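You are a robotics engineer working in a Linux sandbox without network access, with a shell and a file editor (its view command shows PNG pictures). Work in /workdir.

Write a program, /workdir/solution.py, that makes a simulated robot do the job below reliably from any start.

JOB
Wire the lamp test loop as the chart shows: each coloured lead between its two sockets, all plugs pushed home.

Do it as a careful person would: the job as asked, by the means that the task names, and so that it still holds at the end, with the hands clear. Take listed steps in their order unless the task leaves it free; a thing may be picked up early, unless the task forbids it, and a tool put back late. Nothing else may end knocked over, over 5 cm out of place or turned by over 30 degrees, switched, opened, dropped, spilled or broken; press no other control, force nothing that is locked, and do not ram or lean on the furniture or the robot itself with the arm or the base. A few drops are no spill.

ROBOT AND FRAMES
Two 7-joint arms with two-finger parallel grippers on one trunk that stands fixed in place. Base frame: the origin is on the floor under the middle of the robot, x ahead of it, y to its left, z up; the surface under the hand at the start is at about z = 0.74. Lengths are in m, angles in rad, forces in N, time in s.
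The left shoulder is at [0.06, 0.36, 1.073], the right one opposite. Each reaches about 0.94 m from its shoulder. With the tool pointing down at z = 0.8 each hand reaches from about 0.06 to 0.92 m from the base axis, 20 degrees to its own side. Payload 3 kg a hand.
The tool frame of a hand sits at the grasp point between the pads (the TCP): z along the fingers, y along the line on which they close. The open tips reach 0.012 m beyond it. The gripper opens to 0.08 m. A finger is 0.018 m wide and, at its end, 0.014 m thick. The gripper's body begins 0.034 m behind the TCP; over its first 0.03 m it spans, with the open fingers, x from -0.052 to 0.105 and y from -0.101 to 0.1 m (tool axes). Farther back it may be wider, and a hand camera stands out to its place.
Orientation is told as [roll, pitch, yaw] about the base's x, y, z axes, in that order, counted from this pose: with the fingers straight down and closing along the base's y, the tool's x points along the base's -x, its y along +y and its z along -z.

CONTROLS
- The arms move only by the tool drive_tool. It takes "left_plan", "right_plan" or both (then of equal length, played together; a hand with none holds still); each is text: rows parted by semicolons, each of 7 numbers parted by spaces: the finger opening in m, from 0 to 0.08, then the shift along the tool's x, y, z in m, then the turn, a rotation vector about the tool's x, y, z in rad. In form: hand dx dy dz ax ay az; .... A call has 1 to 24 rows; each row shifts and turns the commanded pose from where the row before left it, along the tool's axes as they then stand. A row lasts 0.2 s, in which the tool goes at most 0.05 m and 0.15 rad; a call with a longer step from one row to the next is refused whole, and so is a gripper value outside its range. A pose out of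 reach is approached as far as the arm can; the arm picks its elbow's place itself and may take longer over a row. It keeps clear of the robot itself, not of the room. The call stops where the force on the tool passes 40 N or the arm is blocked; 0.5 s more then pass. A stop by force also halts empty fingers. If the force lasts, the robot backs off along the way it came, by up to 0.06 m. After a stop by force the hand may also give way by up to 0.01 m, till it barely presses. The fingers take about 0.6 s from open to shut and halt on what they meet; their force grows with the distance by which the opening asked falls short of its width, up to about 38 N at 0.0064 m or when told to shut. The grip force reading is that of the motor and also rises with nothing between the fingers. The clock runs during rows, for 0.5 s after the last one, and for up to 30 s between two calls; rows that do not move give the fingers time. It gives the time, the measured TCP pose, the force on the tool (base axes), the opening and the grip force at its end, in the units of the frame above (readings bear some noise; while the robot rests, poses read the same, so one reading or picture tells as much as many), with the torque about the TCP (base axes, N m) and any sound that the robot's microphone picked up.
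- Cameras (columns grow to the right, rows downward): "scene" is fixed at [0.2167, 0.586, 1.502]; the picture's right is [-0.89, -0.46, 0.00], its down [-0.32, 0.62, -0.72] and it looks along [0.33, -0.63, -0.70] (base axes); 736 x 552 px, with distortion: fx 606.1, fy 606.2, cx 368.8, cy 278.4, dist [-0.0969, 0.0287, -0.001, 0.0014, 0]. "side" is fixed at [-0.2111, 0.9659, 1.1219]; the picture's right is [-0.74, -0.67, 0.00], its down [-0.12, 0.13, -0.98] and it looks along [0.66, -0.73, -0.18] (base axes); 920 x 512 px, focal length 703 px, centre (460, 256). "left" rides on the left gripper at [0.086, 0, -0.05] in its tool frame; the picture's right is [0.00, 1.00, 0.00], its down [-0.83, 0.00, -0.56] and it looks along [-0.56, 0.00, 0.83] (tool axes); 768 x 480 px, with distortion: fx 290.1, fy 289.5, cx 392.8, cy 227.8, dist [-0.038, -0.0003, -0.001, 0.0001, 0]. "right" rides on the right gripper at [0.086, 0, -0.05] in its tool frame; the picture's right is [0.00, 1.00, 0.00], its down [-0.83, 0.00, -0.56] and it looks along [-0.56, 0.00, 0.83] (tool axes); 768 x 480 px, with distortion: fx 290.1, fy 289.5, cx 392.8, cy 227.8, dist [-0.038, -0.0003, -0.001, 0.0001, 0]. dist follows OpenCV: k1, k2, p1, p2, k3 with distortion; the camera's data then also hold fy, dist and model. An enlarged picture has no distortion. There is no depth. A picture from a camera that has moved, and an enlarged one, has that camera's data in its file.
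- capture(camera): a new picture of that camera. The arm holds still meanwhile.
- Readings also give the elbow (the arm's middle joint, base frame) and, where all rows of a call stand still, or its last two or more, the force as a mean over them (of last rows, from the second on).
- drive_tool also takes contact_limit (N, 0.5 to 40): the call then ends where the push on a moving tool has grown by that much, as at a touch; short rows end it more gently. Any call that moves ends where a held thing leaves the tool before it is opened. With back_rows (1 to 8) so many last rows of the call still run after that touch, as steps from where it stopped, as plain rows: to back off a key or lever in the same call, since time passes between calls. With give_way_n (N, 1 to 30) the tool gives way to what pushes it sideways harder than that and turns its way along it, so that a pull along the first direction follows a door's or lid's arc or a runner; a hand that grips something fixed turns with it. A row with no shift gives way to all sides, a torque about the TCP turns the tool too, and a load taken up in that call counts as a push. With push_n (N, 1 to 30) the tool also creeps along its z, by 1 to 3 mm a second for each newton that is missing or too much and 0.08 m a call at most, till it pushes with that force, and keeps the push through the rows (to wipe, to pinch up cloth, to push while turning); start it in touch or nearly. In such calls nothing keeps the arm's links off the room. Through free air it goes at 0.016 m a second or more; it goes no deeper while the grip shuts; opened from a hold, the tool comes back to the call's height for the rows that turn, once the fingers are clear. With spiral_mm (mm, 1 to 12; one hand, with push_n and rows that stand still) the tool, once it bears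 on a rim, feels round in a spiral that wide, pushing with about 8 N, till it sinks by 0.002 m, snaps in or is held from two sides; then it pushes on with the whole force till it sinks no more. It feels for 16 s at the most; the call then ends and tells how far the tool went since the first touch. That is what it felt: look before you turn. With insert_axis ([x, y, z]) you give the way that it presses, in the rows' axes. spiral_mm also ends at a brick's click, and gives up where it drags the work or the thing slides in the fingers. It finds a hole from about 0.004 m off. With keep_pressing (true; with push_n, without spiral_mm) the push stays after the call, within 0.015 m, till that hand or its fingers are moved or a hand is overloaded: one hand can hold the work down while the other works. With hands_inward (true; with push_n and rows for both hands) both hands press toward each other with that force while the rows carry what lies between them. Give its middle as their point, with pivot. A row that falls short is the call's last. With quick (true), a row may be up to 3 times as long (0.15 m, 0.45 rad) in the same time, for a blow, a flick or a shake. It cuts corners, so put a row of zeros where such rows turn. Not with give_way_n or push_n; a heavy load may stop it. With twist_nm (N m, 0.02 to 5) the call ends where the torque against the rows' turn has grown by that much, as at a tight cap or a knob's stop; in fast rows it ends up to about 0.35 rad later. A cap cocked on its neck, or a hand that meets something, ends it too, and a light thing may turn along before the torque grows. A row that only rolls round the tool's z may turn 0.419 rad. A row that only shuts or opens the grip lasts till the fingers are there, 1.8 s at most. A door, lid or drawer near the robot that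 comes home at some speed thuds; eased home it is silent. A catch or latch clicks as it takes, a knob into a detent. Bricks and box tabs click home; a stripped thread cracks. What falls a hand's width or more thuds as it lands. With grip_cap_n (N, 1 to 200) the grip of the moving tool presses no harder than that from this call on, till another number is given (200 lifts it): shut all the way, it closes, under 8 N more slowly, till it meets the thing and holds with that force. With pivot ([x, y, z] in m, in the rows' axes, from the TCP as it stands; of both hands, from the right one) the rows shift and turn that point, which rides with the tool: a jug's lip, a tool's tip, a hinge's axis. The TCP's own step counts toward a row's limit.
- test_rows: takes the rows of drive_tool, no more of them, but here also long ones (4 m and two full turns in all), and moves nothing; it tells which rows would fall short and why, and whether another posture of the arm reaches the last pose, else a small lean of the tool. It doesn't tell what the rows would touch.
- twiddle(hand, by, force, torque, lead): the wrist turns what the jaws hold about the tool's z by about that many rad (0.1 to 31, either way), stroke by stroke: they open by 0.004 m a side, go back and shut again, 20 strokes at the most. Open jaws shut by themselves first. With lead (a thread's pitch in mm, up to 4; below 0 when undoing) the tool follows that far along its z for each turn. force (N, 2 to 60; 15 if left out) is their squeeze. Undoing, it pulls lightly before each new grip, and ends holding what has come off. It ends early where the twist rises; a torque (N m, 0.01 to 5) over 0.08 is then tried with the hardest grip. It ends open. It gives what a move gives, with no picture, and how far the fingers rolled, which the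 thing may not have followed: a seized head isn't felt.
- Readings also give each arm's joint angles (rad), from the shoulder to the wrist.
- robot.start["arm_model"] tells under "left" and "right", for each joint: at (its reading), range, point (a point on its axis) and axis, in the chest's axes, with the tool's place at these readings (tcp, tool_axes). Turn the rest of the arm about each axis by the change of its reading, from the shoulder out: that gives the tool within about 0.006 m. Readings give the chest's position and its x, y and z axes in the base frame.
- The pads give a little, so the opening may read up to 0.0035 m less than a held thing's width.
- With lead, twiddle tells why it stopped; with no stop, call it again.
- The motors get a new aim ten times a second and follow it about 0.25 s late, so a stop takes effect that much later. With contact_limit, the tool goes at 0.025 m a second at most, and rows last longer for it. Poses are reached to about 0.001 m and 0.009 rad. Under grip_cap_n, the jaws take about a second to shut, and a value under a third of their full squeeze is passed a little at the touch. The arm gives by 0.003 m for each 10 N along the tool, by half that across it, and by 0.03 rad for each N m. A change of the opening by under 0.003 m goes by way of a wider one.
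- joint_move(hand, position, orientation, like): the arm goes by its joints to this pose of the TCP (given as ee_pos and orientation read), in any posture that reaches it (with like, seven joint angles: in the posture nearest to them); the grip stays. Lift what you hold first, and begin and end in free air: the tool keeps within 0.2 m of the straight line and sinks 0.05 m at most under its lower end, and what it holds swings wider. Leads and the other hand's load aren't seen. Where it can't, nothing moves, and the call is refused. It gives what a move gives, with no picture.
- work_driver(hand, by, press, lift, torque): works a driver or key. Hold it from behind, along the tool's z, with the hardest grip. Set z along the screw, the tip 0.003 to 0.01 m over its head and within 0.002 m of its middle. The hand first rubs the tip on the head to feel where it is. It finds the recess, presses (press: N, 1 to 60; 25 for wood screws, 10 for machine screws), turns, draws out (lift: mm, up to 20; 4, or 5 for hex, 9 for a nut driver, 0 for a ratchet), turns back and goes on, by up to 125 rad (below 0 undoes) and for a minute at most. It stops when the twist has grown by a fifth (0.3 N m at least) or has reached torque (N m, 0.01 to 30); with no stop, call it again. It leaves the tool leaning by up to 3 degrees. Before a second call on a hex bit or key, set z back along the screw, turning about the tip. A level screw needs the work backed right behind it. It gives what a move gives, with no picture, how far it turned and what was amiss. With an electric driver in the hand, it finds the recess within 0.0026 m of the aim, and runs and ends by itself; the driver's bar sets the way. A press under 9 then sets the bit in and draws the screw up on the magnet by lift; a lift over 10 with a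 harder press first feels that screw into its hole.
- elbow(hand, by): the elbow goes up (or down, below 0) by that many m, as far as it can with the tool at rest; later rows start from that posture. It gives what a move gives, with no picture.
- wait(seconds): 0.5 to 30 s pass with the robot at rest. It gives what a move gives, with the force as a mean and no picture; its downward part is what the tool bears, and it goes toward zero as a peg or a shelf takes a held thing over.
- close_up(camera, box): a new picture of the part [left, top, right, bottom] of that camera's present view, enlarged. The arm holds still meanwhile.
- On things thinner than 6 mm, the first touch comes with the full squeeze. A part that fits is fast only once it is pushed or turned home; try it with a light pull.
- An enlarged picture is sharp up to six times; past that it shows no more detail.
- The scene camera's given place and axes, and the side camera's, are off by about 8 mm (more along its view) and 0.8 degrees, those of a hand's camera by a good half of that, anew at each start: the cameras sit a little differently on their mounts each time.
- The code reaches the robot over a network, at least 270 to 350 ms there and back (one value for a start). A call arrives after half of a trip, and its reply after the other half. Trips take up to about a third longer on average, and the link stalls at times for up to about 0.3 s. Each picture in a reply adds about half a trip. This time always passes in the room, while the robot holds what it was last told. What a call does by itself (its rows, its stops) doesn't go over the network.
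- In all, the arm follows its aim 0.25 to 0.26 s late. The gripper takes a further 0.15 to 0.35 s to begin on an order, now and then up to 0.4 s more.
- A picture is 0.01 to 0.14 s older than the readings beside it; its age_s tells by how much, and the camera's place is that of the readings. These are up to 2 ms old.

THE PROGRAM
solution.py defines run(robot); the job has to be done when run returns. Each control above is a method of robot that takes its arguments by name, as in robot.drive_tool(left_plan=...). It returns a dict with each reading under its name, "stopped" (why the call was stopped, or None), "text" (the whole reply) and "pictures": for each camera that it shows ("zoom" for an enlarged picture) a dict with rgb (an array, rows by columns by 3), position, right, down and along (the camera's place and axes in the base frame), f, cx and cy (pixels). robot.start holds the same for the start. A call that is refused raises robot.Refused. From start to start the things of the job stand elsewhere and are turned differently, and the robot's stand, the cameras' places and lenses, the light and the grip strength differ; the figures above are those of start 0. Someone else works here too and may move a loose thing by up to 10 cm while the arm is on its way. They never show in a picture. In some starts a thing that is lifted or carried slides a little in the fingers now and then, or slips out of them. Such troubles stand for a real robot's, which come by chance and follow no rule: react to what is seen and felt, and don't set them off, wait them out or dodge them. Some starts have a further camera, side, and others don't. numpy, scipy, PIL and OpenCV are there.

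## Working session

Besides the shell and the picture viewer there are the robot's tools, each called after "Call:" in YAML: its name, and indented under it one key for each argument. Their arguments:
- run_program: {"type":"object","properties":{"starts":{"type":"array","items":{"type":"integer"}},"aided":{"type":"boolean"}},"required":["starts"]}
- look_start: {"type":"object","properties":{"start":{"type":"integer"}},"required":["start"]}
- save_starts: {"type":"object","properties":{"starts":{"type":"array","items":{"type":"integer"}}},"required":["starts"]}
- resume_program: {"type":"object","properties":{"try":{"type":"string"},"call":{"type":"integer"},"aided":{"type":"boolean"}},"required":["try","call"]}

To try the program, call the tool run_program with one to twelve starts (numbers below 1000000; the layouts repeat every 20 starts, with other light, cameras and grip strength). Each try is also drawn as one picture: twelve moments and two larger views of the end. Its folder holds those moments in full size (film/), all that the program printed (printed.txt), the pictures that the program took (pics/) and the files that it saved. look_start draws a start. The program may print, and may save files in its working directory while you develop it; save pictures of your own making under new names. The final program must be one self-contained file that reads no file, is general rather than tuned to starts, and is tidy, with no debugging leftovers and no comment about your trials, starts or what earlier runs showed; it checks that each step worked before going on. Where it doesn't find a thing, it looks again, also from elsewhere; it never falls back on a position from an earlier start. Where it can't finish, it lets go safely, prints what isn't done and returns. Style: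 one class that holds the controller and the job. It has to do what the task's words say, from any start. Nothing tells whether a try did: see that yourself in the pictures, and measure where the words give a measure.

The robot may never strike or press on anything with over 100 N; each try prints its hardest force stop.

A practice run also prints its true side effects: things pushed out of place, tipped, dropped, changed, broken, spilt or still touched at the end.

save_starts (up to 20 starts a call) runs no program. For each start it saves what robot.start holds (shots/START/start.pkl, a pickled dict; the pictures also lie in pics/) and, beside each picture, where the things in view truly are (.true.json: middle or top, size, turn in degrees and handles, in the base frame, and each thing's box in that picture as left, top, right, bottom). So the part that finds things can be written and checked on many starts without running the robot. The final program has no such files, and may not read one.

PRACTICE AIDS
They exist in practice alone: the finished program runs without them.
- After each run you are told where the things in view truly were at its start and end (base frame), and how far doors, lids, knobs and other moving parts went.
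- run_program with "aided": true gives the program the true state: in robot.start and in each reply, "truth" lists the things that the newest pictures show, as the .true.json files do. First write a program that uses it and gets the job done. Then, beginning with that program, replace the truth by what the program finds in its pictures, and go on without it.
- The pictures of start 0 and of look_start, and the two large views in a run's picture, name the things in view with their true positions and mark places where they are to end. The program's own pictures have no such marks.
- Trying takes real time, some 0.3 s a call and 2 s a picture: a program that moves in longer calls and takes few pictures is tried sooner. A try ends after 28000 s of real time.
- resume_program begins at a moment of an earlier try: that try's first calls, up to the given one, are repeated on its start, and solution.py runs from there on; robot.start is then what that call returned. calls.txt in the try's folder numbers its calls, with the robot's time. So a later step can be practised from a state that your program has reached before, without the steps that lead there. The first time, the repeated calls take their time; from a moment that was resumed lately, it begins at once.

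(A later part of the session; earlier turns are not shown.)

```bash
cd /workdir && cat src/e_job.py devtail.py tail_dev.py build.sh
```

```text
    # ------------------------------------------------------------ leads on the table

    def open_sockets(self, colour):
        return [k for k, name in enumerate(self.chart) if name == colour and k not in self.plugged]

    def survey(self):
        """Look down on the table with both hands and find the loose plugs and their cables."""
        views = self.side_by_side(self.face - 0.10, self.middle, 0.215, 0.0, -21 * DEG)
        low = np.array([self.face - 0.31, self.sockets[-1, 1] - 0.18])
        high = np.array([self.face, self.sockets[0, 1] + 0.18])
        flats = [table_map(view, low, high) for view in views.values()]
        masks = {colour: np.maximum(*(flat.masks[colour] for flat in flats)) for colour in COLOURS}
        plugs = []
        for colour in COLOURS:
            count = len(self.open_sockets(colour))
            found = find_plugs(flats, colour) if count else []
            plugs += [plug for plug in found if plug.place[0] < self.face - 0.005][:count]
        for plug in plugs:
            tail = plug.place - (PLUG_LENGTH - GRIP_STATION) * heading(plug.yaw)
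            plug.cable = trace_cable(masks[plug.colour], low, tail, plug.yaw + np.pi)
        self.table = SimpleNamespace(views=views, origin=low, masks=masks, plugs=plugs,
                                     edge=front_edge(flats))
        for plug in plugs:
            plug.others = self.other_things(plug)

    def other_things(self, plug):
        """A map of the other leads and of all other plugs."""
        table = self.table
        others = np.max([mask for c, mask in table.masks.items() if c != plug.colour], 0)
        for other in table.plugs:
            if other is not plug:
                ends = other.place + np.outer([0, GRIP_STATION], heading(other.yaw))
                cv2.polylines(others, [np.int32((ends - table.origin)[:, ::-1] / CELL)], False, 1, 3)
        return others

    # ------------------------------------------------------------ planning

    def clearance(self, p, opening):
        """How far a hand at this pose stays from the boxes, the seated plugs and the sides."""
        fingers = [(x, y * (opening / 2 + thick), z) for x in (-0.01, 0.01) for y in (-1, -0.5, 0.5, 1)
                   for thick, z in ((0.014, 0.012), (0.026, -0.025))]
        points = p[:3] + np.vstack([HAND_OUTLINE, fingers]) @ tool_axes(p).T
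        right, left = self.sockets[[-1, 0], 1]
        blocks = [[(self.face, right - 0.03, 0), (2, left + 0.03, TABLE + BOX_HEIGHT + 0.03)],
                  [(0, -2, 0), (2, right - 0.22, 2)],
                  [(0, left + 0.175, 0), (2, 2, 2)]]
        blocks += [[(x - 0.032, y - 0.008, 0), (2, y + 0.008, z + COLLAR_RADIUS)]
                   for x, y, z in self.sockets[sorted(self.plugged)]]
        low, high = np.array(blocks).transpose(1, 0, 2)[:, :, None]
        return np.maximum(low - points, points - high).max(-1).min()

    def reaches(self, hand, p):
        """Whether a hand can work at a pose, and over it, while the other is parked."""
        return (SIDE[hand] * p[1] > -0.16 - max(0.0, p[0] - 0.53)
                and all(posture(self.arms[hand], q) is not None
                        for q in (p, at_height(p, CARRY_HEIGHT))))

    def seat_pose(self, socket, lean):
        """The pose in which a hand holds a plug that is home in this socket."""
        return pose(self.sockets[socket] + [PIN - GRIP_STATION, 0, touch_height(lean) - BARREL_RADIUS],
                    0.0, lean)

    def hands_for(self, socket):
        seat = self.seat_pose(socket, 15 * DEG)
        return [hand for hand in SIDE
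                if all(self.reaches(hand, shifted(seat, back * EX)) for back in (0.005, -0.05))]

    def clutter(self, plug, p, opening):
        """The area, in square millimetres, of what lies in the fingers' way."""
        along, across = np.meshgrid(np.arange(-0.009, 0.014, CELL),
                                    np.arange(-opening / 2 - 0.015, opening / 2 + 0.015, CELL))
        places = (p[:2] + along[..., None] * heading(p[3])
                  + across[..., None] * heading(p[3] + np.pi / 2))
        own = map_values(self.table.masks[plug.colour], self.table.origin, places)
        own[np.abs(across) < opening / 2 + 0.001] = 0
        return np.maximum(own, map_values(plug.others, self.table.origin, places)).sum()

    def grips(self, plug, along):
        """The best way for each hand to take a plug, or its cable that far behind it."""
        place, yaw, radius = plug.place, plug.yaw, BARREL_RADIUS
        if along:
            i = round((along - PLUG_LENGTH + GRIP_STATION) / CABLE_STEP)
            place, radius = plug.cable[i], CABLE_RADIUS
            yaw = angle_of(plug.cable[i - 2] - plug.cable[i + 2])
        if place[0] < self.table.edge + 0.003:
            return []
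        found = []
        for flip, skew, lean, play in product((0, np.pi), np.arange(-36, 37, 12) * DEG,
                                              (15 * DEG, 20 * DEG), (0.006, 0.003)):
            p = pose((*place, TABLE + touch_height(lean)), yaw + flip + skew, lean)
            opening = 2 * (radius / np.cos(skew) + 0.01 * abs(np.tan(skew)) + play)
            if self.clearance(p, opening) > 0.005:
                clutter = self.clutter(plug, p, opening)
                cost = (skew ** 2 + 0.5 * lean - 15 * play + 0.05 * flip + 1.5 * along
                        + 3 * ramp(clutter, 4, 20) + clutter / 100)
                found.append(SimpleNamespace(plug=plug, along=along, pose=p, opening=opening,
                                             flip=flip, cost=cost))
        grips = []
        misses = sum(np.linalg.norm(place - miss) < 0.015 for miss in self.misses)
        for hand, side in SIDE.items():
            easiest = angle_of(place - self.arms[hand].points[0, :2]) - side * np.pi / 4
            for grip in sorted(found, key=lambda grip: grip.cost)[:24]:
                p = pose(grip.pose[:3], easiest + wrapped(grip.pose[3] - easiest), grip.pose[4])
                if self.reaches(hand, p):
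                    cost = grip.cost + max(0.0, -side * place[1]) + 0.7 * misses
                    grips.append(SimpleNamespace(**{**vars(grip), "hand": hand, "pose": p, "cost": cost}))
                    break
        return grips

    def plugging_plans(self, plug):
        """The ways to take a plug straight to one of its sockets."""
        sockets = self.open_sockets(plug.colour)
        twins = [p for p in self.table.plugs if p.colour == plug.colour and p is not plug]
        for grip, socket in product(self.grips(plug, 0.0), sockets):
            if grip.flip or grip.hand not in self.hands_for(socket):
                continue
            cost = (grip.cost + max(0.0, -SIDE[grip.hand] * self.sockets[socket, 1])
                    + 0.3 * max(0.0, abs(grip.pose[3]) - np.pi))
            for twin in twins:
                is_left = (plug.place - twin.place) @ heading(plug.yaw + np.pi / 2) > 0
                cost += 0.3 * (is_left != (socket == sockets[0]))
                cost += 0.5 + 0.3 * ramp(plug.place[0] - twin.place[0], -0.03, 0.03)
            yield SimpleNamespace(grip=grip, socket=socket, cost=cost)

    def resting_cost(self, plug, places, yaws):
        """How badly a plug would lie at each of these places for being plugged in from there."""
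        table = self.table
        free = CELL * cv2.distanceTransform(np.uint8(plug.others < 0.4), cv2.DIST_L2, 3)
        room = 0.07 + 0.075 * np.abs(np.sin(yaws)) + 0.09 * np.maximum(0, -np.cos(yaws))
        sockets = self.open_sockets(plug.colour)
        stretch = np.min([
            np.maximum(np.linalg.norm(places - self.arms[hand].points[0, :2], axis=1) - 0.75,
                       -0.12 - SIDE[hand] * places[:, 1])
            for socket in sockets for hand in self.hands_for(socket) or SIDE], 0)
        shortfalls = (places[:, 0] + room - self.face, table.edge + 0.07 - places[:, 0],
                      0.045 - map_values(free, table.origin, places), stretch,
                      np.abs(places[:, 1] - self.middle) - 0.29)
        return (np.maximum(shortfalls, 0).sum(0) / 0.025
                + 0.6 * np.abs(places[:, 1] - self.sockets[sockets, 1].mean()))

    def shifting_plan(self, grip):
        """The best place to take this grip to so that its plug can then be plugged in, or None."""
        plug, start = grip.plug, grip.pose[:2]
        goals = np.array(list(product(np.arange(self.table.edge - 0.05, self.face - 0.05, 0.015),
                                      self.middle + np.arange(-0.36, 0.36, 0.015),
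                                      [0.0] if grip.along else np.arange(-60, 61, 30) * DEG)))
        goals, places, yaws = goals[:, :2], goals[:, :2], goals[:, 2]
        if grip.along:
            places = trailed(plug.place, start, goals, grip.along)
            yaws = angle_of(places - goals)
        turns = wrapped(yaws + grip.flip - grip.pose[3])
        costs = (self.resting_cost(plug, places, yaws) + 0.8 * np.linalg.norm(goals - start, axis=1)
                 + 10 * np.maximum(0, self.table.edge + 0.02 - goals[:, 0]))
        if grip.along > 0.12:
            turns = wrapped(yaws - angle_of(plug.place - start))
        for socket in self.plugged:
            if self.chart[socket] == plug.colour:
                span = np.linalg.norm(goals - self.sockets[socket, :2], axis=1)
                costs[span > LEAD_LENGTH - 0.03 - grip.along] = np.inf
        costs += 0.08 * np.abs(turns)
        for i in np.argsort(costs)[:120]:
            goal = pose((*goals[i], grip.pose[2]), grip.pose[3] + turns[i], grip.pose[4])
            if (np.isfinite(costs[i]) and self.clearance(goal, grip.opening) > 0.008
                    and self.reaches(grip.hand, goal)):
                return SimpleNamespace(grip=grip, socket=None, goal=goal,
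                                       cost=1.3 + grip.cost + costs[i])
        return None

    def best_plan(self, plug):
        plans = list(self.plugging_plans(plug))
        cable_seen = min(0.34, CABLE_STEP * (len(plug.cable) + 1))
        for along in (0.0, *np.arange(0.035, cable_seen, 0.015)):
            if any(plan.cost < 1.4 + 1.5 * along for plan in plans):
                break
            plans += filter(None, map(self.shifting_plan, self.grips(plug, along)))
        return min(plans, key=lambda plan: plan.cost, default=None)

    # ------------------------------------------------------------ handling

    def travel(self, hand, goal, *onward):
        """Go gently to a pose if the arm can then also go on from there; else by the joints."""
        if can_follow(self.arms[hand], self.joints(hand), [self.measured(hand), goal, *onward]):
            return self.move({hand: [goal]}, step=0.03)
        return self.swing(hand, goal)

    def aim_again(self, grip):
        """The grip's pose, put right by a close look from above; None if the lead has moved."""
        hand, plug, place = grip.hand, grip.plug, grip.pose[:2]
        flat = table_map(self.look_at(hand, [*place, TABLE], 2.5), place - 0.07, place + 0.07)
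        if not grip.along:
            seen = fit_plug(flat, plug.colour, place)
            print("   again", (seen.place - place) * 1000, (seen.yaw - plug.yaw) / DEG, seen.score)
            if seen.score < 0.55 or abs(wrapped(seen.yaw - plug.yaw)) > 15 * DEG:
                return None
            shift = seen.place - place
        else:
            shifts = np.outer(np.arange(-0.012, 0.0121, CELL / 2), heading(grip.pose[3] + np.pi / 2))
            ridge = cv2.GaussianBlur(flat.masks[plug.colour], None, 2)
            values = map_values(ridge, flat.origin, place + shifts)
            print("   again", shifts[values.argmax()] * 1000, values.max())
            if values.max() < 0.3:
                return None
            shift = shifts[np.argmax(values - 20 * np.linalg.norm(shifts, axis=1))]
        goal = shifted(grip.pose, [*shift, 0])
        return goal if self.clearance(goal, grip.opening) > 0.003 else None

    def holds(self, grip):
        least, most = (0.0005, 0.006) if grip.along else (0.0095, 0.0135)
        return least < self.state[f"{grip.hand}_width"] < most

    def take(self, grip):
        """Shut a hand on a plug or cable with the fingertips on the table."""
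        hand = grip.hand
        if not (self.park(OTHER[hand]) and self.swing(hand, at_height(grip.pose, CARRY_HEIGHT))):
            return False
        goal = self.aim_again(grip)
        if goal is None:
            return False
        self.opening[hand] = grip.opening
        care = {"contact_limit": 8} if self.clearance(goal, WIDE) < 0.012 else {}
        if not self.move({hand: [at_height(goal, CARRY_HEIGHT), shifted(goal, 0.016 * EZ)]},
                         step=0.015, settle=1, **care):
            return False
        self.nudge(hand, goal[:3] - self.measured(hand)[:3], step=0.003, contact_limit=4)
        self.set_fingers(hand, 0.0)
        return self.holds(grip)

    def carry(self, grip, goal, height):
        """Lift what a hand holds, take it over a pose and lower it there."""
        hand = grip.hand
        start, above = at_height(self.measured(hand), height), at_height(goal, height)
        return (self.move({hand: [start]}, step=0.02) and self.travel(hand, above, goal)
                and self.move({hand: [goal]}, step=0.015, settle=2) and self.holds(grip))

    def let_go(self, hand, back=0.0):
        """Open the fingers a little and lift the hand clear."""
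        if not self.opening[hand]:
            self.set_fingers(hand, self.state[f"{hand}_width"] + 0.014)
        here = self.measured(hand)
        if here[2] < TABLE + CARRY_HEIGHT - 0.01:
            clear = shifted(here, [-back, 0, 0.03])
            self.move({hand: [clear, at_height(clear, CARRY_HEIGHT + 0.02)]}, step=0.02)

    def shift_lead(self, plan):
        return self.carry(plan.grip, shifted(plan.goal, 0.008 * EZ), CARRY_HEIGHT)

    def heard_snap(self):
        return "snap" in self.state["text"]

    def plug_in(self, plan):
        """Carry the held plug to its socket and push it home."""
        hand = plan.grip.hand
        seat = self.seat_pose(plan.socket, plan.grip.pose[4])
        seat[2] += self.measured(hand)[2] - plan.grip.pose[2]
        before = shifted(seat, -(PIN + 0.012) * EX)
        if not self.carry(plan.grip, shifted(before, -0.02 * EX), CARRY_HEIGHT):
            return False
        self.nudge(hand, before[:3] - self.measured(hand)[:3], step=0.01, settle=2)
        view = self.look_at(hand, self.measured(hand)[:3] - 0.004 * EZ, 4)
        pixel = socket_pixel(view, self.sockets[plan.socket], 0.004)
        print("   socket", None if pixel is None else (pixel - project(view, self.sockets[plan.socket])) / view.focal * 150, (self.measured(hand) - before) * 1000)
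        self.nudge(hand, (seat[:3] - self.measured(hand)[:3]) * [0, 1, 1])
        self.nudge(hand, (PIN + 0.014) * EX, step=0.002, contact_limit=6)
        snapped = self.heard_snap()
        if not snapped and self.measured(hand)[0] < seat[0] - 0.010:
            axis = (EX @ self.measured_axes(hand)).tolist()
            self.play({hand: [[0.0] * 6] * 4}, push_n=18, spiral_mm=5, insert_axis=axis)
            snapped = self.heard_snap()
        if not snapped and self.measured(hand)[0] > seat[0] - 0.010:
            self.nudge(hand, (seat[0] + 0.006 - self.measured(hand)[0]) * EX, step=0.001,
                       contact_limit=20)
            snapped = self.heard_snap()
        print("   seated", snapped, (self.measured(hand) - seat) * 1000)
        if snapped:
            self.plugged.add(plan.socket)
        else:
            self.nudge(hand, -0.08 * EX, step=0.01)
            self.nudge(hand, -0.028 * EZ, step=0.01)
        return snapped

    # ------------------------------------------------------------ the job

    def step(self):
        plans = filter(None, map(self.best_plan, self.table.plugs))
        plan = min(plans, key=lambda plan: plan.cost, default=None)
        self.plan = plan
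        if plan is None:
            return False
        act = self.shift_lead if plan.socket is None else self.plug_in
        if not (self.take(plan.grip) and act(plan)):
            self.misses.append(plan.grip.pose[:2])
        self.let_go(plan.grip.hand, 0.008 if plan.socket in self.plugged else 0.0)
        return True

import pickle,time,traceback
np.set_printoptions(precision=4,suppress=True,linewidth=170)
class Spy:
    def __init__(s,r): s.r=r; s.start=r.start; s.Refused=r.Refused; s.n=0; s.np=0
    def __getattr__(s,name):
        f=getattr(s.r,name)
        def g(**k):
            s.n+=1
            try: o=f(**k)
            except s.Refused as e:
                print(f'  #{s.n} {name} REFUSED',e,{a:b for a,b in k.items() if 'plan' not in a}); raise
            if name in('capture','close_up'):
                s.np+=1
                for p in o['pictures'].values(): p['n']=s.np
                print(f'  #{s.n} pic{s.np}',k['camera']); return o
            hs=[h for h in SIDE if k.get('hand')==h or h+'_plan' in k]
            extra=[l for l in o['text'].split('\n') if l and not l.startswith(('left_','right_','chest','time','stop')) and 'allow' not in l]
            print(f"  #{s.n} {name[:5]} t={o.get('time_s')}",*[f"{h[0]} {o[h+'_ee_pos']} o{np.round(np.array(o[h+'_orientation'])/DEG).astype(int)} F{o[h+'_contact_force']} w{o[h+'_width']} e{o[h+'_elbow'][1]}" for h in hs],{a:b for a,b in k.items() if a in('contact_limit','push_n','spiral_mm')} or '',short(o['stopped']),extra or '')
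            return o
        return g
def light(v):
    p={k:x for k,x in v.picture.items() if k!='rgb'}
    return SimpleNamespace(**{**vars(v),'picture':p})
def describe(plan):
    if plan is None: return 'NO PLAN'
    g=plan.grip
    return f"{g.plug.colour} {g.hand} along={g.along:.3f} at {g.pose[:2].round(3)} yaw={g.pose[3]/DEG:.0f} (plug {g.plug.yaw/DEG:.0f}) lean={g.pose[4]/DEG:.0f} open={g.opening:.3f} cost={plan.cost:.2f}/{g.cost:.2f} -> "+(f"socket {plan.socket}" if plan.socket is not None else f"{plan.goal[:2].round(3)} yaw={plan.goal[3]/DEG:.0f}")
def slim(p): return SimpleNamespace(**{k:v for k,v in vars(p).items() if k not in('others',)})
def short(t):
    if not t: return ''
    t=t.split('; the commanded')[0].replace('stopped in row ','STOP r').replace(' (left hand)','').replace(' (right hand)','')
    return t.replace('the force on the tool changed by as much as was asked','touch').replace(' (the readings are from after the stop)','')
def run(robot):
    robot=Spy(robot); w=Wiring(robot); D={'steps':[]}
    try:
        ok=w.find_sockets(); print(ok,w.sockets.round(4).T,w.mounts)
        D['sockets']=w.sockets; D['mounts']=w.mounts; D['n0']=robot.np
        print(w.read_chart(),w.chart)
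        for i in range(22):
            w.survey(); t=w.table
            S=dict(views={h:light(v) for h,v in t.views.items()},plugs=[slim(p) for p in t.plugs],plugged=set(w.plugged),misses=list(w.misses),call=robot.n,grip=None)
            D['steps'].append(S)
            if len(w.plugged)==8: break
            nm=len(w.misses); r=w.step()
            print(f'STEP {i}',describe(w.plan),'MISS' if len(w.misses)>nm else '')
            if not r: break
            S.update(grip=w.plan.grip.pose,goal=w.plan.goal if w.plan.socket is None else w.sockets[w.plan.socket],miss=len(w.misses)>nm)
    except Exception: traceback.print_exc(file=__import__('sys').stdout)
    pickle.dump(D,open('log.pkl','wb'))
    print(' '*2600); print('RESULT',len(D['steps'])-1,'steps',len(w.misses),'misses',sorted(w.plugged))
cd /workdir; cat src/[a-y]_*.py > core.py; cat core.py devtail.py $1 > solution.py
```

```bash
cd /workdir; cat lib.py steps.py mkresume.py show.py t6.py tail_x.py; ls runs
```

```text
import json,glob,cv2,numpy as np,os
from mont import mont
def loadpic(f):
    p=json.load(open(f[:-4]+'.json')); p['rgb']=cv2.imread(f)[...,::-1].copy(); return p
import pickle
def rundir(r):
    r=str(r)
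    if os.path.isdir(f'runs/{r}'): return f'runs/{r}'
    a,b=r.split('/'); return f'runs/{int(a):03d}_start{b}'
def heavy(v,r):
    if 'rgb' not in v.picture:
        f=picfile(r,v.picture['n']); v.picture['rgb']=cv2.imread(f)[...,::-1].copy()
    return v
def old_surveys():
    out={}
    for d in sorted(glob.glob('runs/008_*')):
        D=pickle.load(open(d+'/log.pkl','rb'))
        for v in D['survey'].values(): heavy(v,d[5:])
        out[d[5:]]=(D['sockets'],list(D['survey'].values()))
    for r in ('007_start10','007_start16'):
        D=pickle.load(open(f'runs/{r}/log.pkl','rb')); out[r]=(D['sockets'],D['survey'])
    return out
def picfile(r,n):
    fs=[f for f in glob.glob(f"{rundir(r)}/pics/*.png") if not os.path.basename(f).startswith('000')]
    return sorted(fs,key=lambda f:int(os.path.basename(f).split('_')[0]))[n-1]
BGR=dict(red=(60,60,255),yellow=(0,255,255),green=(60,255,60),blue=(255,160,60))
def topview(V,face,yc,dx=.03,h=350,wd=900):
    import core
    X,Y=np.meshgrid(face+dx-np.arange(h)*.001,yc+wd/2000-np.arange(wd)*.001,indexing='ij')
    P=np.stack([X,Y,np.full_like(X,.746)],-1)
    m=[core.sample(v,P) for v in V]
    im=np.where((Y>yc)[...,None],m[0],m[-1]).astype(np.uint8)[...,::-1].copy()
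    px=lambda p:(int(round((yc+wd/2000-p[1])*1000)),int(round((face+dx-p[0])*1000)))
    return im,px
def drawplug(im,px,p):
    import core
    cv2.line(im,px(p.place),px(p.place+.045*core.heading(p.yaw)),(255,255,255),1); cv2.circle(im,px(p.place),2,(255,255,255),-1)
    cv2.putText(im,f'{p.score:.2f}'[1:],px(p.place+[.01,0]),0,.45,BGR[p.colour],1)
    for q in getattr(p,'cable',[])[::2]: cv2.circle(im,px(q),1,(255,255,255),-1)
# steps.py run/start ncols scale [first last]
import sys
from core import *
from lib import *
r=sys.argv[1]; n=int(sys.argv[2]); sc=float(sys.argv[3]); ims=[]
def add(r,sel):
    D=pickle.load(open(rundir(r)+'/log.pkl','rb')); S=D['sockets']; face=S[:,0].min(); yc=S[:,1].mean()
    for i in (range(len(D['steps'])) if sel is None else sel):
        if i>=len(D['steps']): break
        st=D['steps'][i]
        im,px=topview([heavy(v,r) for v in st['views'].values()],face,yc,dx=.04,h=340,wd=860)
        for p in st['plugs']: p.cable=[]; drawplug(im,px,p)
        if st['grip'] is not None:
            g=st['grip']; a=.02*heading(g[3]+np.pi/2)
            cv2.line(im,px(g[:2]-a),px(g[:2]+a),(255,0,255),3); cv2.arrowedLine(im,px(g),px(st['goal']),(255,0,255),1,tipLength=.04)
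        im=cv2.resize(im,None,fx=sc,fy=sc,interpolation=cv2.INTER_AREA)
        cv2.putText(im,f"{r} {i}{' MISS' if st.get('miss') else ''}",(5,im.shape[0]-6),0,.5,(255,255,255),1); ims.append(im)
if len(sys.argv)==4: add(r,None)
for k in sys.argv[4:]:
    if '/' in k: r=k
    elif ':' in k: add(r,range(*map(int,k.split(':'))))
    else: add(r,[int(k)])
cv2.imwrite('tmp/m.png',mont(ims,n))
# mkresume.py run/start step tail.py
import sys,base64,subprocess
from lib import *
r=sys.argv[1]; D=pickle.load(open(rundir(r)+'/log.pkl','rb')); st=D['steps'][int(sys.argv[2])]
k=int(r.split('/')[1])
s=D.get('start') or pickle.load(open(f'shots/{k}/start.pkl','rb'))
for p in s['pictures'].values(): p['rgb']=None
blob=base64.b64encode(pickle.dumps(dict(start=s,sockets=D['sockets'],mounts=D['mounts'],plugged=st['plugged']))).decode()
open('tmp/rt.py','w').write(f'''
def restore(robot):
    import base64
    B=pickle.loads(base64.b64decode("{blob}"))
    for p in B['start']['pictures'].values(): p['rgb']=np.zeros((480,768,3))
    robot=Spy(robot); robot.start=B['start']; w=Wiring(robot); w.state=robot.wait(seconds=.5)
    w.sockets,w.mounts,w.plugged=B['sockets'],B['mounts'],B['plugged']; w.face=w.sockets[:,0].min(); w.middle=w.sockets[:,1].mean()
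    w.chart=['red','yellow','red','green','blue','green','yellow','blue']
    w.opening={{h:min(.08,w.state[h+'_width']) for h in SIDE}}
    return robot,w
'''+open(sys.argv[3]).read())
subprocess.run(['bash','build.sh','tmp/rt.py']); print('resume at call',st['call']-2)
import sys
from lib import *
# show.py run/start ncols scale picnumbers...
r=sys.argv[1]; n=int(sys.argv[2]); sc=float(sys.argv[3]); ims=[]
for k in sys.argv[4:]:
    if '/' in k: r=k; continue
    f=picfile(r,int(k)); im=cv2.imread(f)
    if 'scene' not in f and 'side' not in f: im=im[::-1,::-1]
    c=np.zeros((480,768,3),np.uint8); s=min(768/im.shape[1],480/im.shape[0]); im=cv2.resize(im,None,fx=s,fy=s); c[:im.shape[0],:im.shape[1]]=im[:480,:768]
    im=cv2.resize(c,None,fx=sc,fy=sc,interpolation=cv2.INTER_AREA)
    cv2.putText(im,f'{r} {k}',(5,18),0,.6,(255,0,255),2); ims.append(im)
cv2.imwrite('tmp/m.png',mont(ims,n))
from solution import *
from lib import *
import time
class R: pass
for r,(S,V) in old_surveys().items():
    rb=R(); rb.start=pickle.load(open(f'shots/{int(r[9:])%20}/start.pkl','rb'))
    w=Wiring(rb); w.sockets=S; w.face=S[:,0].min(); w.middle=S[:,1].mean(); w.chart=['red','yellow','red','green','blue','green','yellow','blue']
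    w.side_by_side=lambda *a: dict(zip(SIDE,V))
    w.survey(); print(r,round(w.face,3),[''.join(h[0] for h in w.hands_for(k)) for k in range(8)])
    if r[-2:] not in ('26','10','33'): continue
    for p in w.table.plugs:
        t=time.time(); pl=w.best_plan(p); print('  ',p.place.round(3),describe(pl),round(time.time()-t,1))
def run(robot):
    robot,w=restore(robot); h='right'; s=w.sockets[4]
    w.swing('left',pose((w.face-.17,s[1]+.40,TABLE+.2),-75*DEG,32*DEG))
    p=pose((w.face-.07,s[1]-.002,TABLE+touch_height(15*DEG)+.001),0,15*DEG)
    w.swing(h,at_height(p,.13)); w.opening[h]=.024
    w.move({h:[shifted(p,.016*EZ)]},step=.015,settle=1,contact_limit=8); w.nudge(h,p[:3]-w.measured(h)[:3],step=.002,contact_limit=4); w.set_fingers(h,0.001)
    w.look_at(h,w.measured(h)[:3],1.5)
    w.move({h:[pose((w.face-.12,s[1],TABLE+.07),0,15*DEG),pose((w.face-.15,s[1],TABLE+.17),0,15*DEG)]},step=.015,settle=1,contact_limit=4)
    w.look('left'); w.look(h)
    w.move({h:[pose((w.face-.12,s[1]-.05,TABLE+.32),60*DEG,15*DEG)]},step=.015,settle=3,contact_limit=4)
    w.look('left')
    print(' '*2600)
002_start0
003_start0
004_start0
005_start0
006_start0
007_start10
007_start13
007_start16
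007_start18
008_start23
008_start26
008_start31
008_start32
008_start33
008_start38
009_start20
009_start30
009_start33
011_start30
012_start30
```

```bash
cd /workdir && python3 steps.py 9/30 3 .62 0:19; grep -h STEP runs/009_start30/printed.txt | cut -c1-170
```

```text
STEP 0 green right along=0.000 at [ 0.609 -0.053] yaw=80 (plug 80) lean=15 open=0.025 cost=0.54/0.04 -> socket 3 
STEP 1 yellow right along=0.000 at [0.562 0.08 ] yaw=-78 (plug -78) lean=15 open=0.025 cost=0.62/0.12 -> socket 6 
STEP 2 yellow left along=0.000 at [0.671 0.096] yaw=58 (plug 58) lean=15 open=0.025 cost=0.04/0.04 -> socket 1 
STEP 3 green right along=0.035 at [ 0.714 -0.06 ] yaw=9 (plug 14) lean=15 open=0.016 cost=1.52/0.09 -> [ 0.647 -0.06 ] yaw=2 
STEP 4 green right along=0.000 at [ 0.696 -0.071] yaw=4 (plug 4) lean=15 open=0.025 cost=0.04/0.04 -> socket 5 
STEP 5 red right along=0.155 at [ 0.685 -0.278] yaw=63 (plug 82) lean=20 open=0.020 cost=2.06/0.36 -> [ 0.557 -0.39 ] yaw=38 
STEP 6 red right along=0.140 at [ 0.553 -0.369] yaw=37 (plug 56) lean=15 open=0.016 cost=1.86/0.25 -> [ 0.556 -0.42 ] yaw=49 
STEP 7 red right along=0.000 at [ 0.642 -0.31 ] yaw=20 (plug 56) lean=15 open=0.043 cost=1.30/0.45 -> socket 2 MISS
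STEP 8 red left along=0.080 at [0.605 0.071] yaw=-34 (plug 22) lean=15 open=0.016 cost=1.55/0.16 -> [0.557 0.135] yaw=-37 
STEP 9 red left along=0.065 at [0.636 0.079] yaw=-30 (plug -14) lean=15 open=0.020 cost=1.57/0.18 -> [0.572 0.135] yaw=-35 
STEP 10 red left along=0.000 at [0.627 0.113] yaw=12 (plug -24) lean=15 open=0.043 cost=1.03/1.03 -> socket 0 MISS
STEP 11 red left along=0.050 at [0.572 0.129] yaw=-29 (plug -14) lean=15 open=0.020 cost=1.62/0.17 -> [0.602 0.195] yaw=-83 
STEP 12 red left along=0.000 at [0.626 0.155] yaw=-12 (plug -48) lean=15 open=0.037 cost=1.28/0.51 -> socket 0 
STEP 13 red left along=0.000 at [0.615 0.1  ] yaw=-98 (plug -98) lean=15 open=0.025 cost=0.04/0.04 -> socket 2 MISS
STEP 14 red left along=0.000 at [0.615 0.085] yaw=-96 (plug -96) lean=15 open=0.025 cost=0.74/0.74 -> socket 2 
STEP 15 blue left along=0.140 at [0.755 0.249] yaw=-53 (plug -96) lean=15 open=0.025 cost=3.03/0.43 -> [ 0.497 -0.03 ] yaw=66 
STEP 16 blue left along=0.200 at [0.538 0.07 ] yaw=-144 (plug -16) lean=15 open=0.020 cost=4.50/1.28 -> [ 0.542 -0.165] yaw=-86 
STEP 17 blue right along=0.000 at [0.575 0.023] yaw=68 (plug 68) lean=15 open=0.025 cost=0.86/0.06 -> socket 4 
STEP 18 NO PLAN 
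```

View /workdir/tmp/m.png

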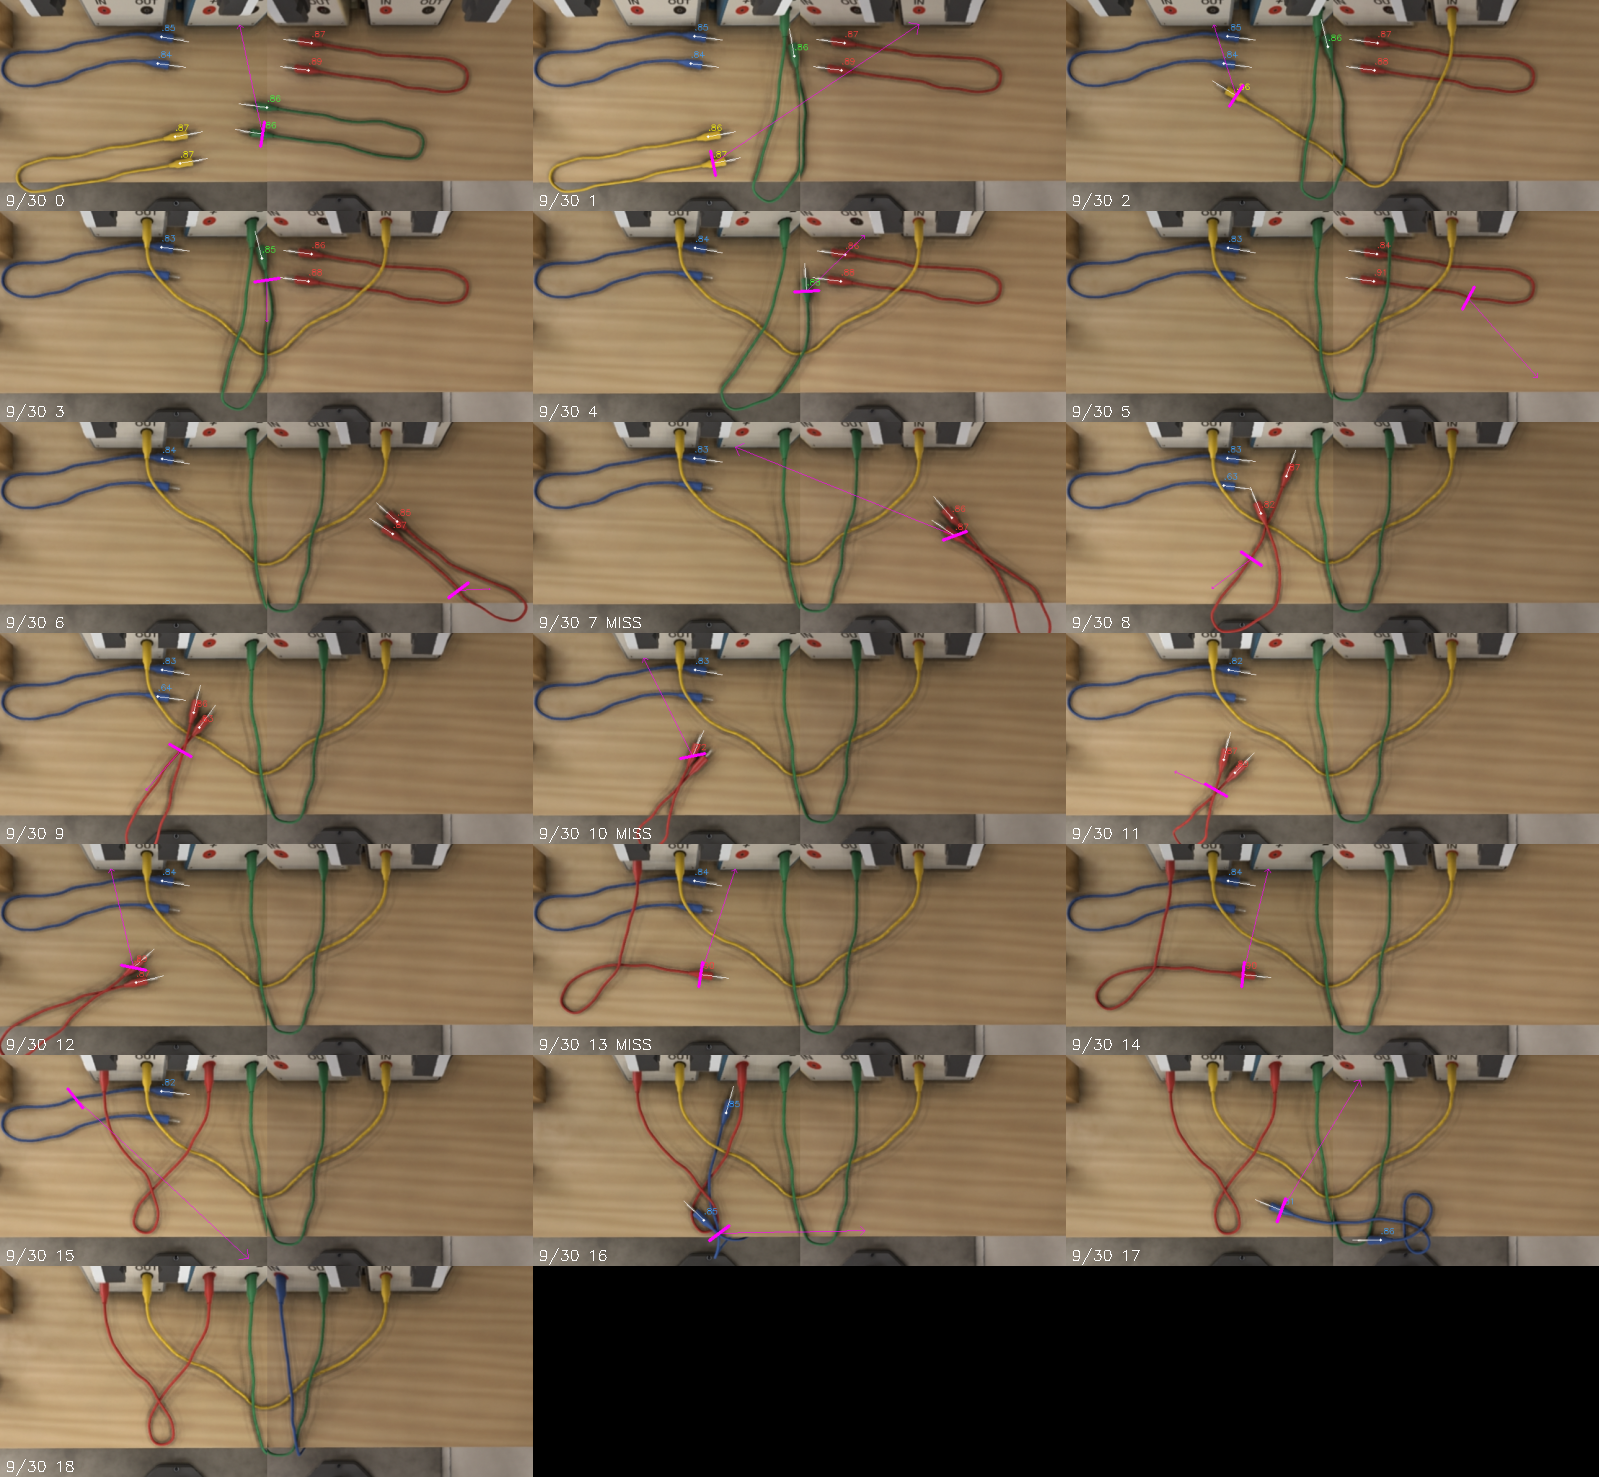

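View /workdir/start0/pics/000_scene.png

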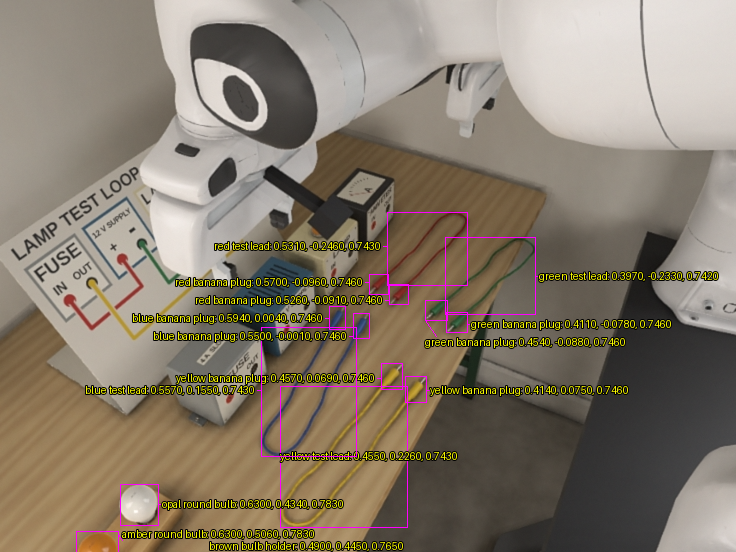

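```bash
cd /workdir && python3 - <<'E'
import json,glob,numpy as np
for k in range(20):
    T={}
    for f in glob.glob(f'shots/{k}/pics/*.true.json')+glob.glob(f'shots/{k}/*.true.json'):
        d=json.load(open(f)); d=d if isinstance(d,list) else d.get('things',d)
        for t in d:
            p=t.get('middle') or t.get('top'); T[(t['name'],tuple(p))]=t
    if k==0:
        for t in T.values(): print({a:b for a,b in t.items() if a not in('box','handles')})
    break
E
python3 steps.py 9/33 3 .62 0:15 9/20 0:15; grep -h STEP runs/009_start33/printed.txt runs/009_start20/printed.txt | cut -c1-150
```

```text
STEP 0 green left along=0.000 at [0.546 0.023] yaw=42 (plug 54) lean=15 open=0.030 cost=0.58/0.08 -> socket 3 
STEP 1 yellow right along=0.000 at [0.417 0.06 ] yaw=-76 (plug -76) lean=15 open=0.025 cost=0.60/0.10 -> socket 6 
STEP 2 green right along=0.000 at [ 0.582 -0.004] yaw=20 (plug 56) lean=20 open=0.043 cost=0.82/0.82 -> socket 5 
STEP 3 yellow left along=0.000 at [0.534 0.059] yaw=40 (plug 40) lean=15 open=0.025 cost=0.04/0.04 -> socket 1 
STEP 4 red right along=0.080 at [ 0.461 -0.149] yaw=68 (plug 68) lean=15 open=0.016 cost=1.76/0.16 -> [ 0.435 -0.25 ] yaw=74 
STEP 5 red right along=0.000 at [ 0.432 -0.171] yaw=100 (plug 100) lean=15 open=0.025 cost=0.93/0.04 -> socket 2 
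STEP 6 red left along=0.170 at [ 0.424 -0.063] yaw=-51 (plug -40) lean=15 open=0.016 cost=2.07/0.36 -> [0.435 0.275] yaw=-91 
STEP 7 red left along=0.000 at [0.404 0.079] yaw=-120 (plug -120) lean=15 open=0.025 cost=0.04/0.04 -> socket 0 
STEP 8 blue left along=0.140 at [0.562 0.263] yaw=-69 (plug -92) lean=15 open=0.020 cost=2.81/0.29 -> [0.33  0.155] yaw=19 
STEP 9 blue left along=0.000 at [0.48 0.17] yaw=16 (plug 16) lean=15 open=0.025 cost=0.90/0.04 -> socket 4 
STEP 10 blue left along=0.080 at [0.478 0.167] yaw=62 (plug 60) lean=15 open=0.016 cost=1.81/0.16 -> [0.435 0.035] yaw=70 
STEP 11 blue right along=0.000 at [0.465 0.111] yaw=70 (plug 70) lean=15 open=0.025 cost=0.15/0.15 -> socket 7 
STEP 0 yellow left along=0.000 at [0.414 0.085] yaw=-96 (plug -96) lean=15 open=0.025 cost=0.54/0.04 -> socket 2 
STEP 1 yellow left along=0.000 at [0.504 0.021] yaw=-90 (plug -90) lean=15 open=0.025 cost=0.04/0.04 -> socket 0 
STEP 2 green right along=0.000 at [ 0.408 -0.089] yaw=78 (plug 78) lean=15 open=0.025 cost=0.54/0.04 -> socket 4 
STEP 3 green right along=0.065 at [ 0.482 -0.112] yaw=45 (plug 56) lean=15 open=0.016 cost=1.56/0.14 -> [ 0.42  -0.175] yaw=47 
STEP 4 green right along=0.000 at [ 0.489 -0.153] yaw=24 (plug 36) lean=15 open=0.030 cost=0.09/0.09 -> socket 6 
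STEP 5 red left along=0.000 at [ 0.526 -0.103] yaw=76 (plug 88) lean=15 open=0.030 cost=0.69/0.19 -> socket 1 
STEP 6 red left along=0.170 at [ 0.445 -0.024] yaw=-49 (plug 0) lean=15 open=0.016 cost=1.84/0.32 -> [0.405 0.17 ] yaw=-87 
STEP 7 red left along=0.000 at [0.42  0.004] yaw=-90 (plug -90) lean=15 open=0.025 cost=0.04/0.04 -> socket 3 
STEP 8 blue left along=0.230 at [0.522 0.239] yaw=-96 (plug -84) lean=20 open=0.010 cost=3.24/0.48 -> [ 0.33 -0.13] yaw=20 
STEP 9 blue right along=0.035 at [0.392 0.021] yaw=29 (plug 24) lean=15 open=0.016 cost=1.76/0.11 -> [ 0.466 -0.25 ] yaw=105 
STEP 10 blue right along=0.000 at [ 0.486 -0.208] yaw=60 (plug 72) lean=15 open=0.030 cost=0.89/0.09 -> socket 7 
STEP 11 blue left along=0.050 at [0.418 0.002] yaw=-262 (plug 98) lean=15 open=0.016 cost=1.66/0.12 -> [ 0.48 -0.07] yaw=-234 
STEP 12 blue right along=0.000 at [ 0.455 -0.022] yaw=138 (plug 138) lean=15 open=0.025 cost=0.04/0.04 -> socket 5 Traceback (most recent call last):
  File "<stdin>", line 7, in <module>
TypeError: 'NoneType' object is not iterable
```

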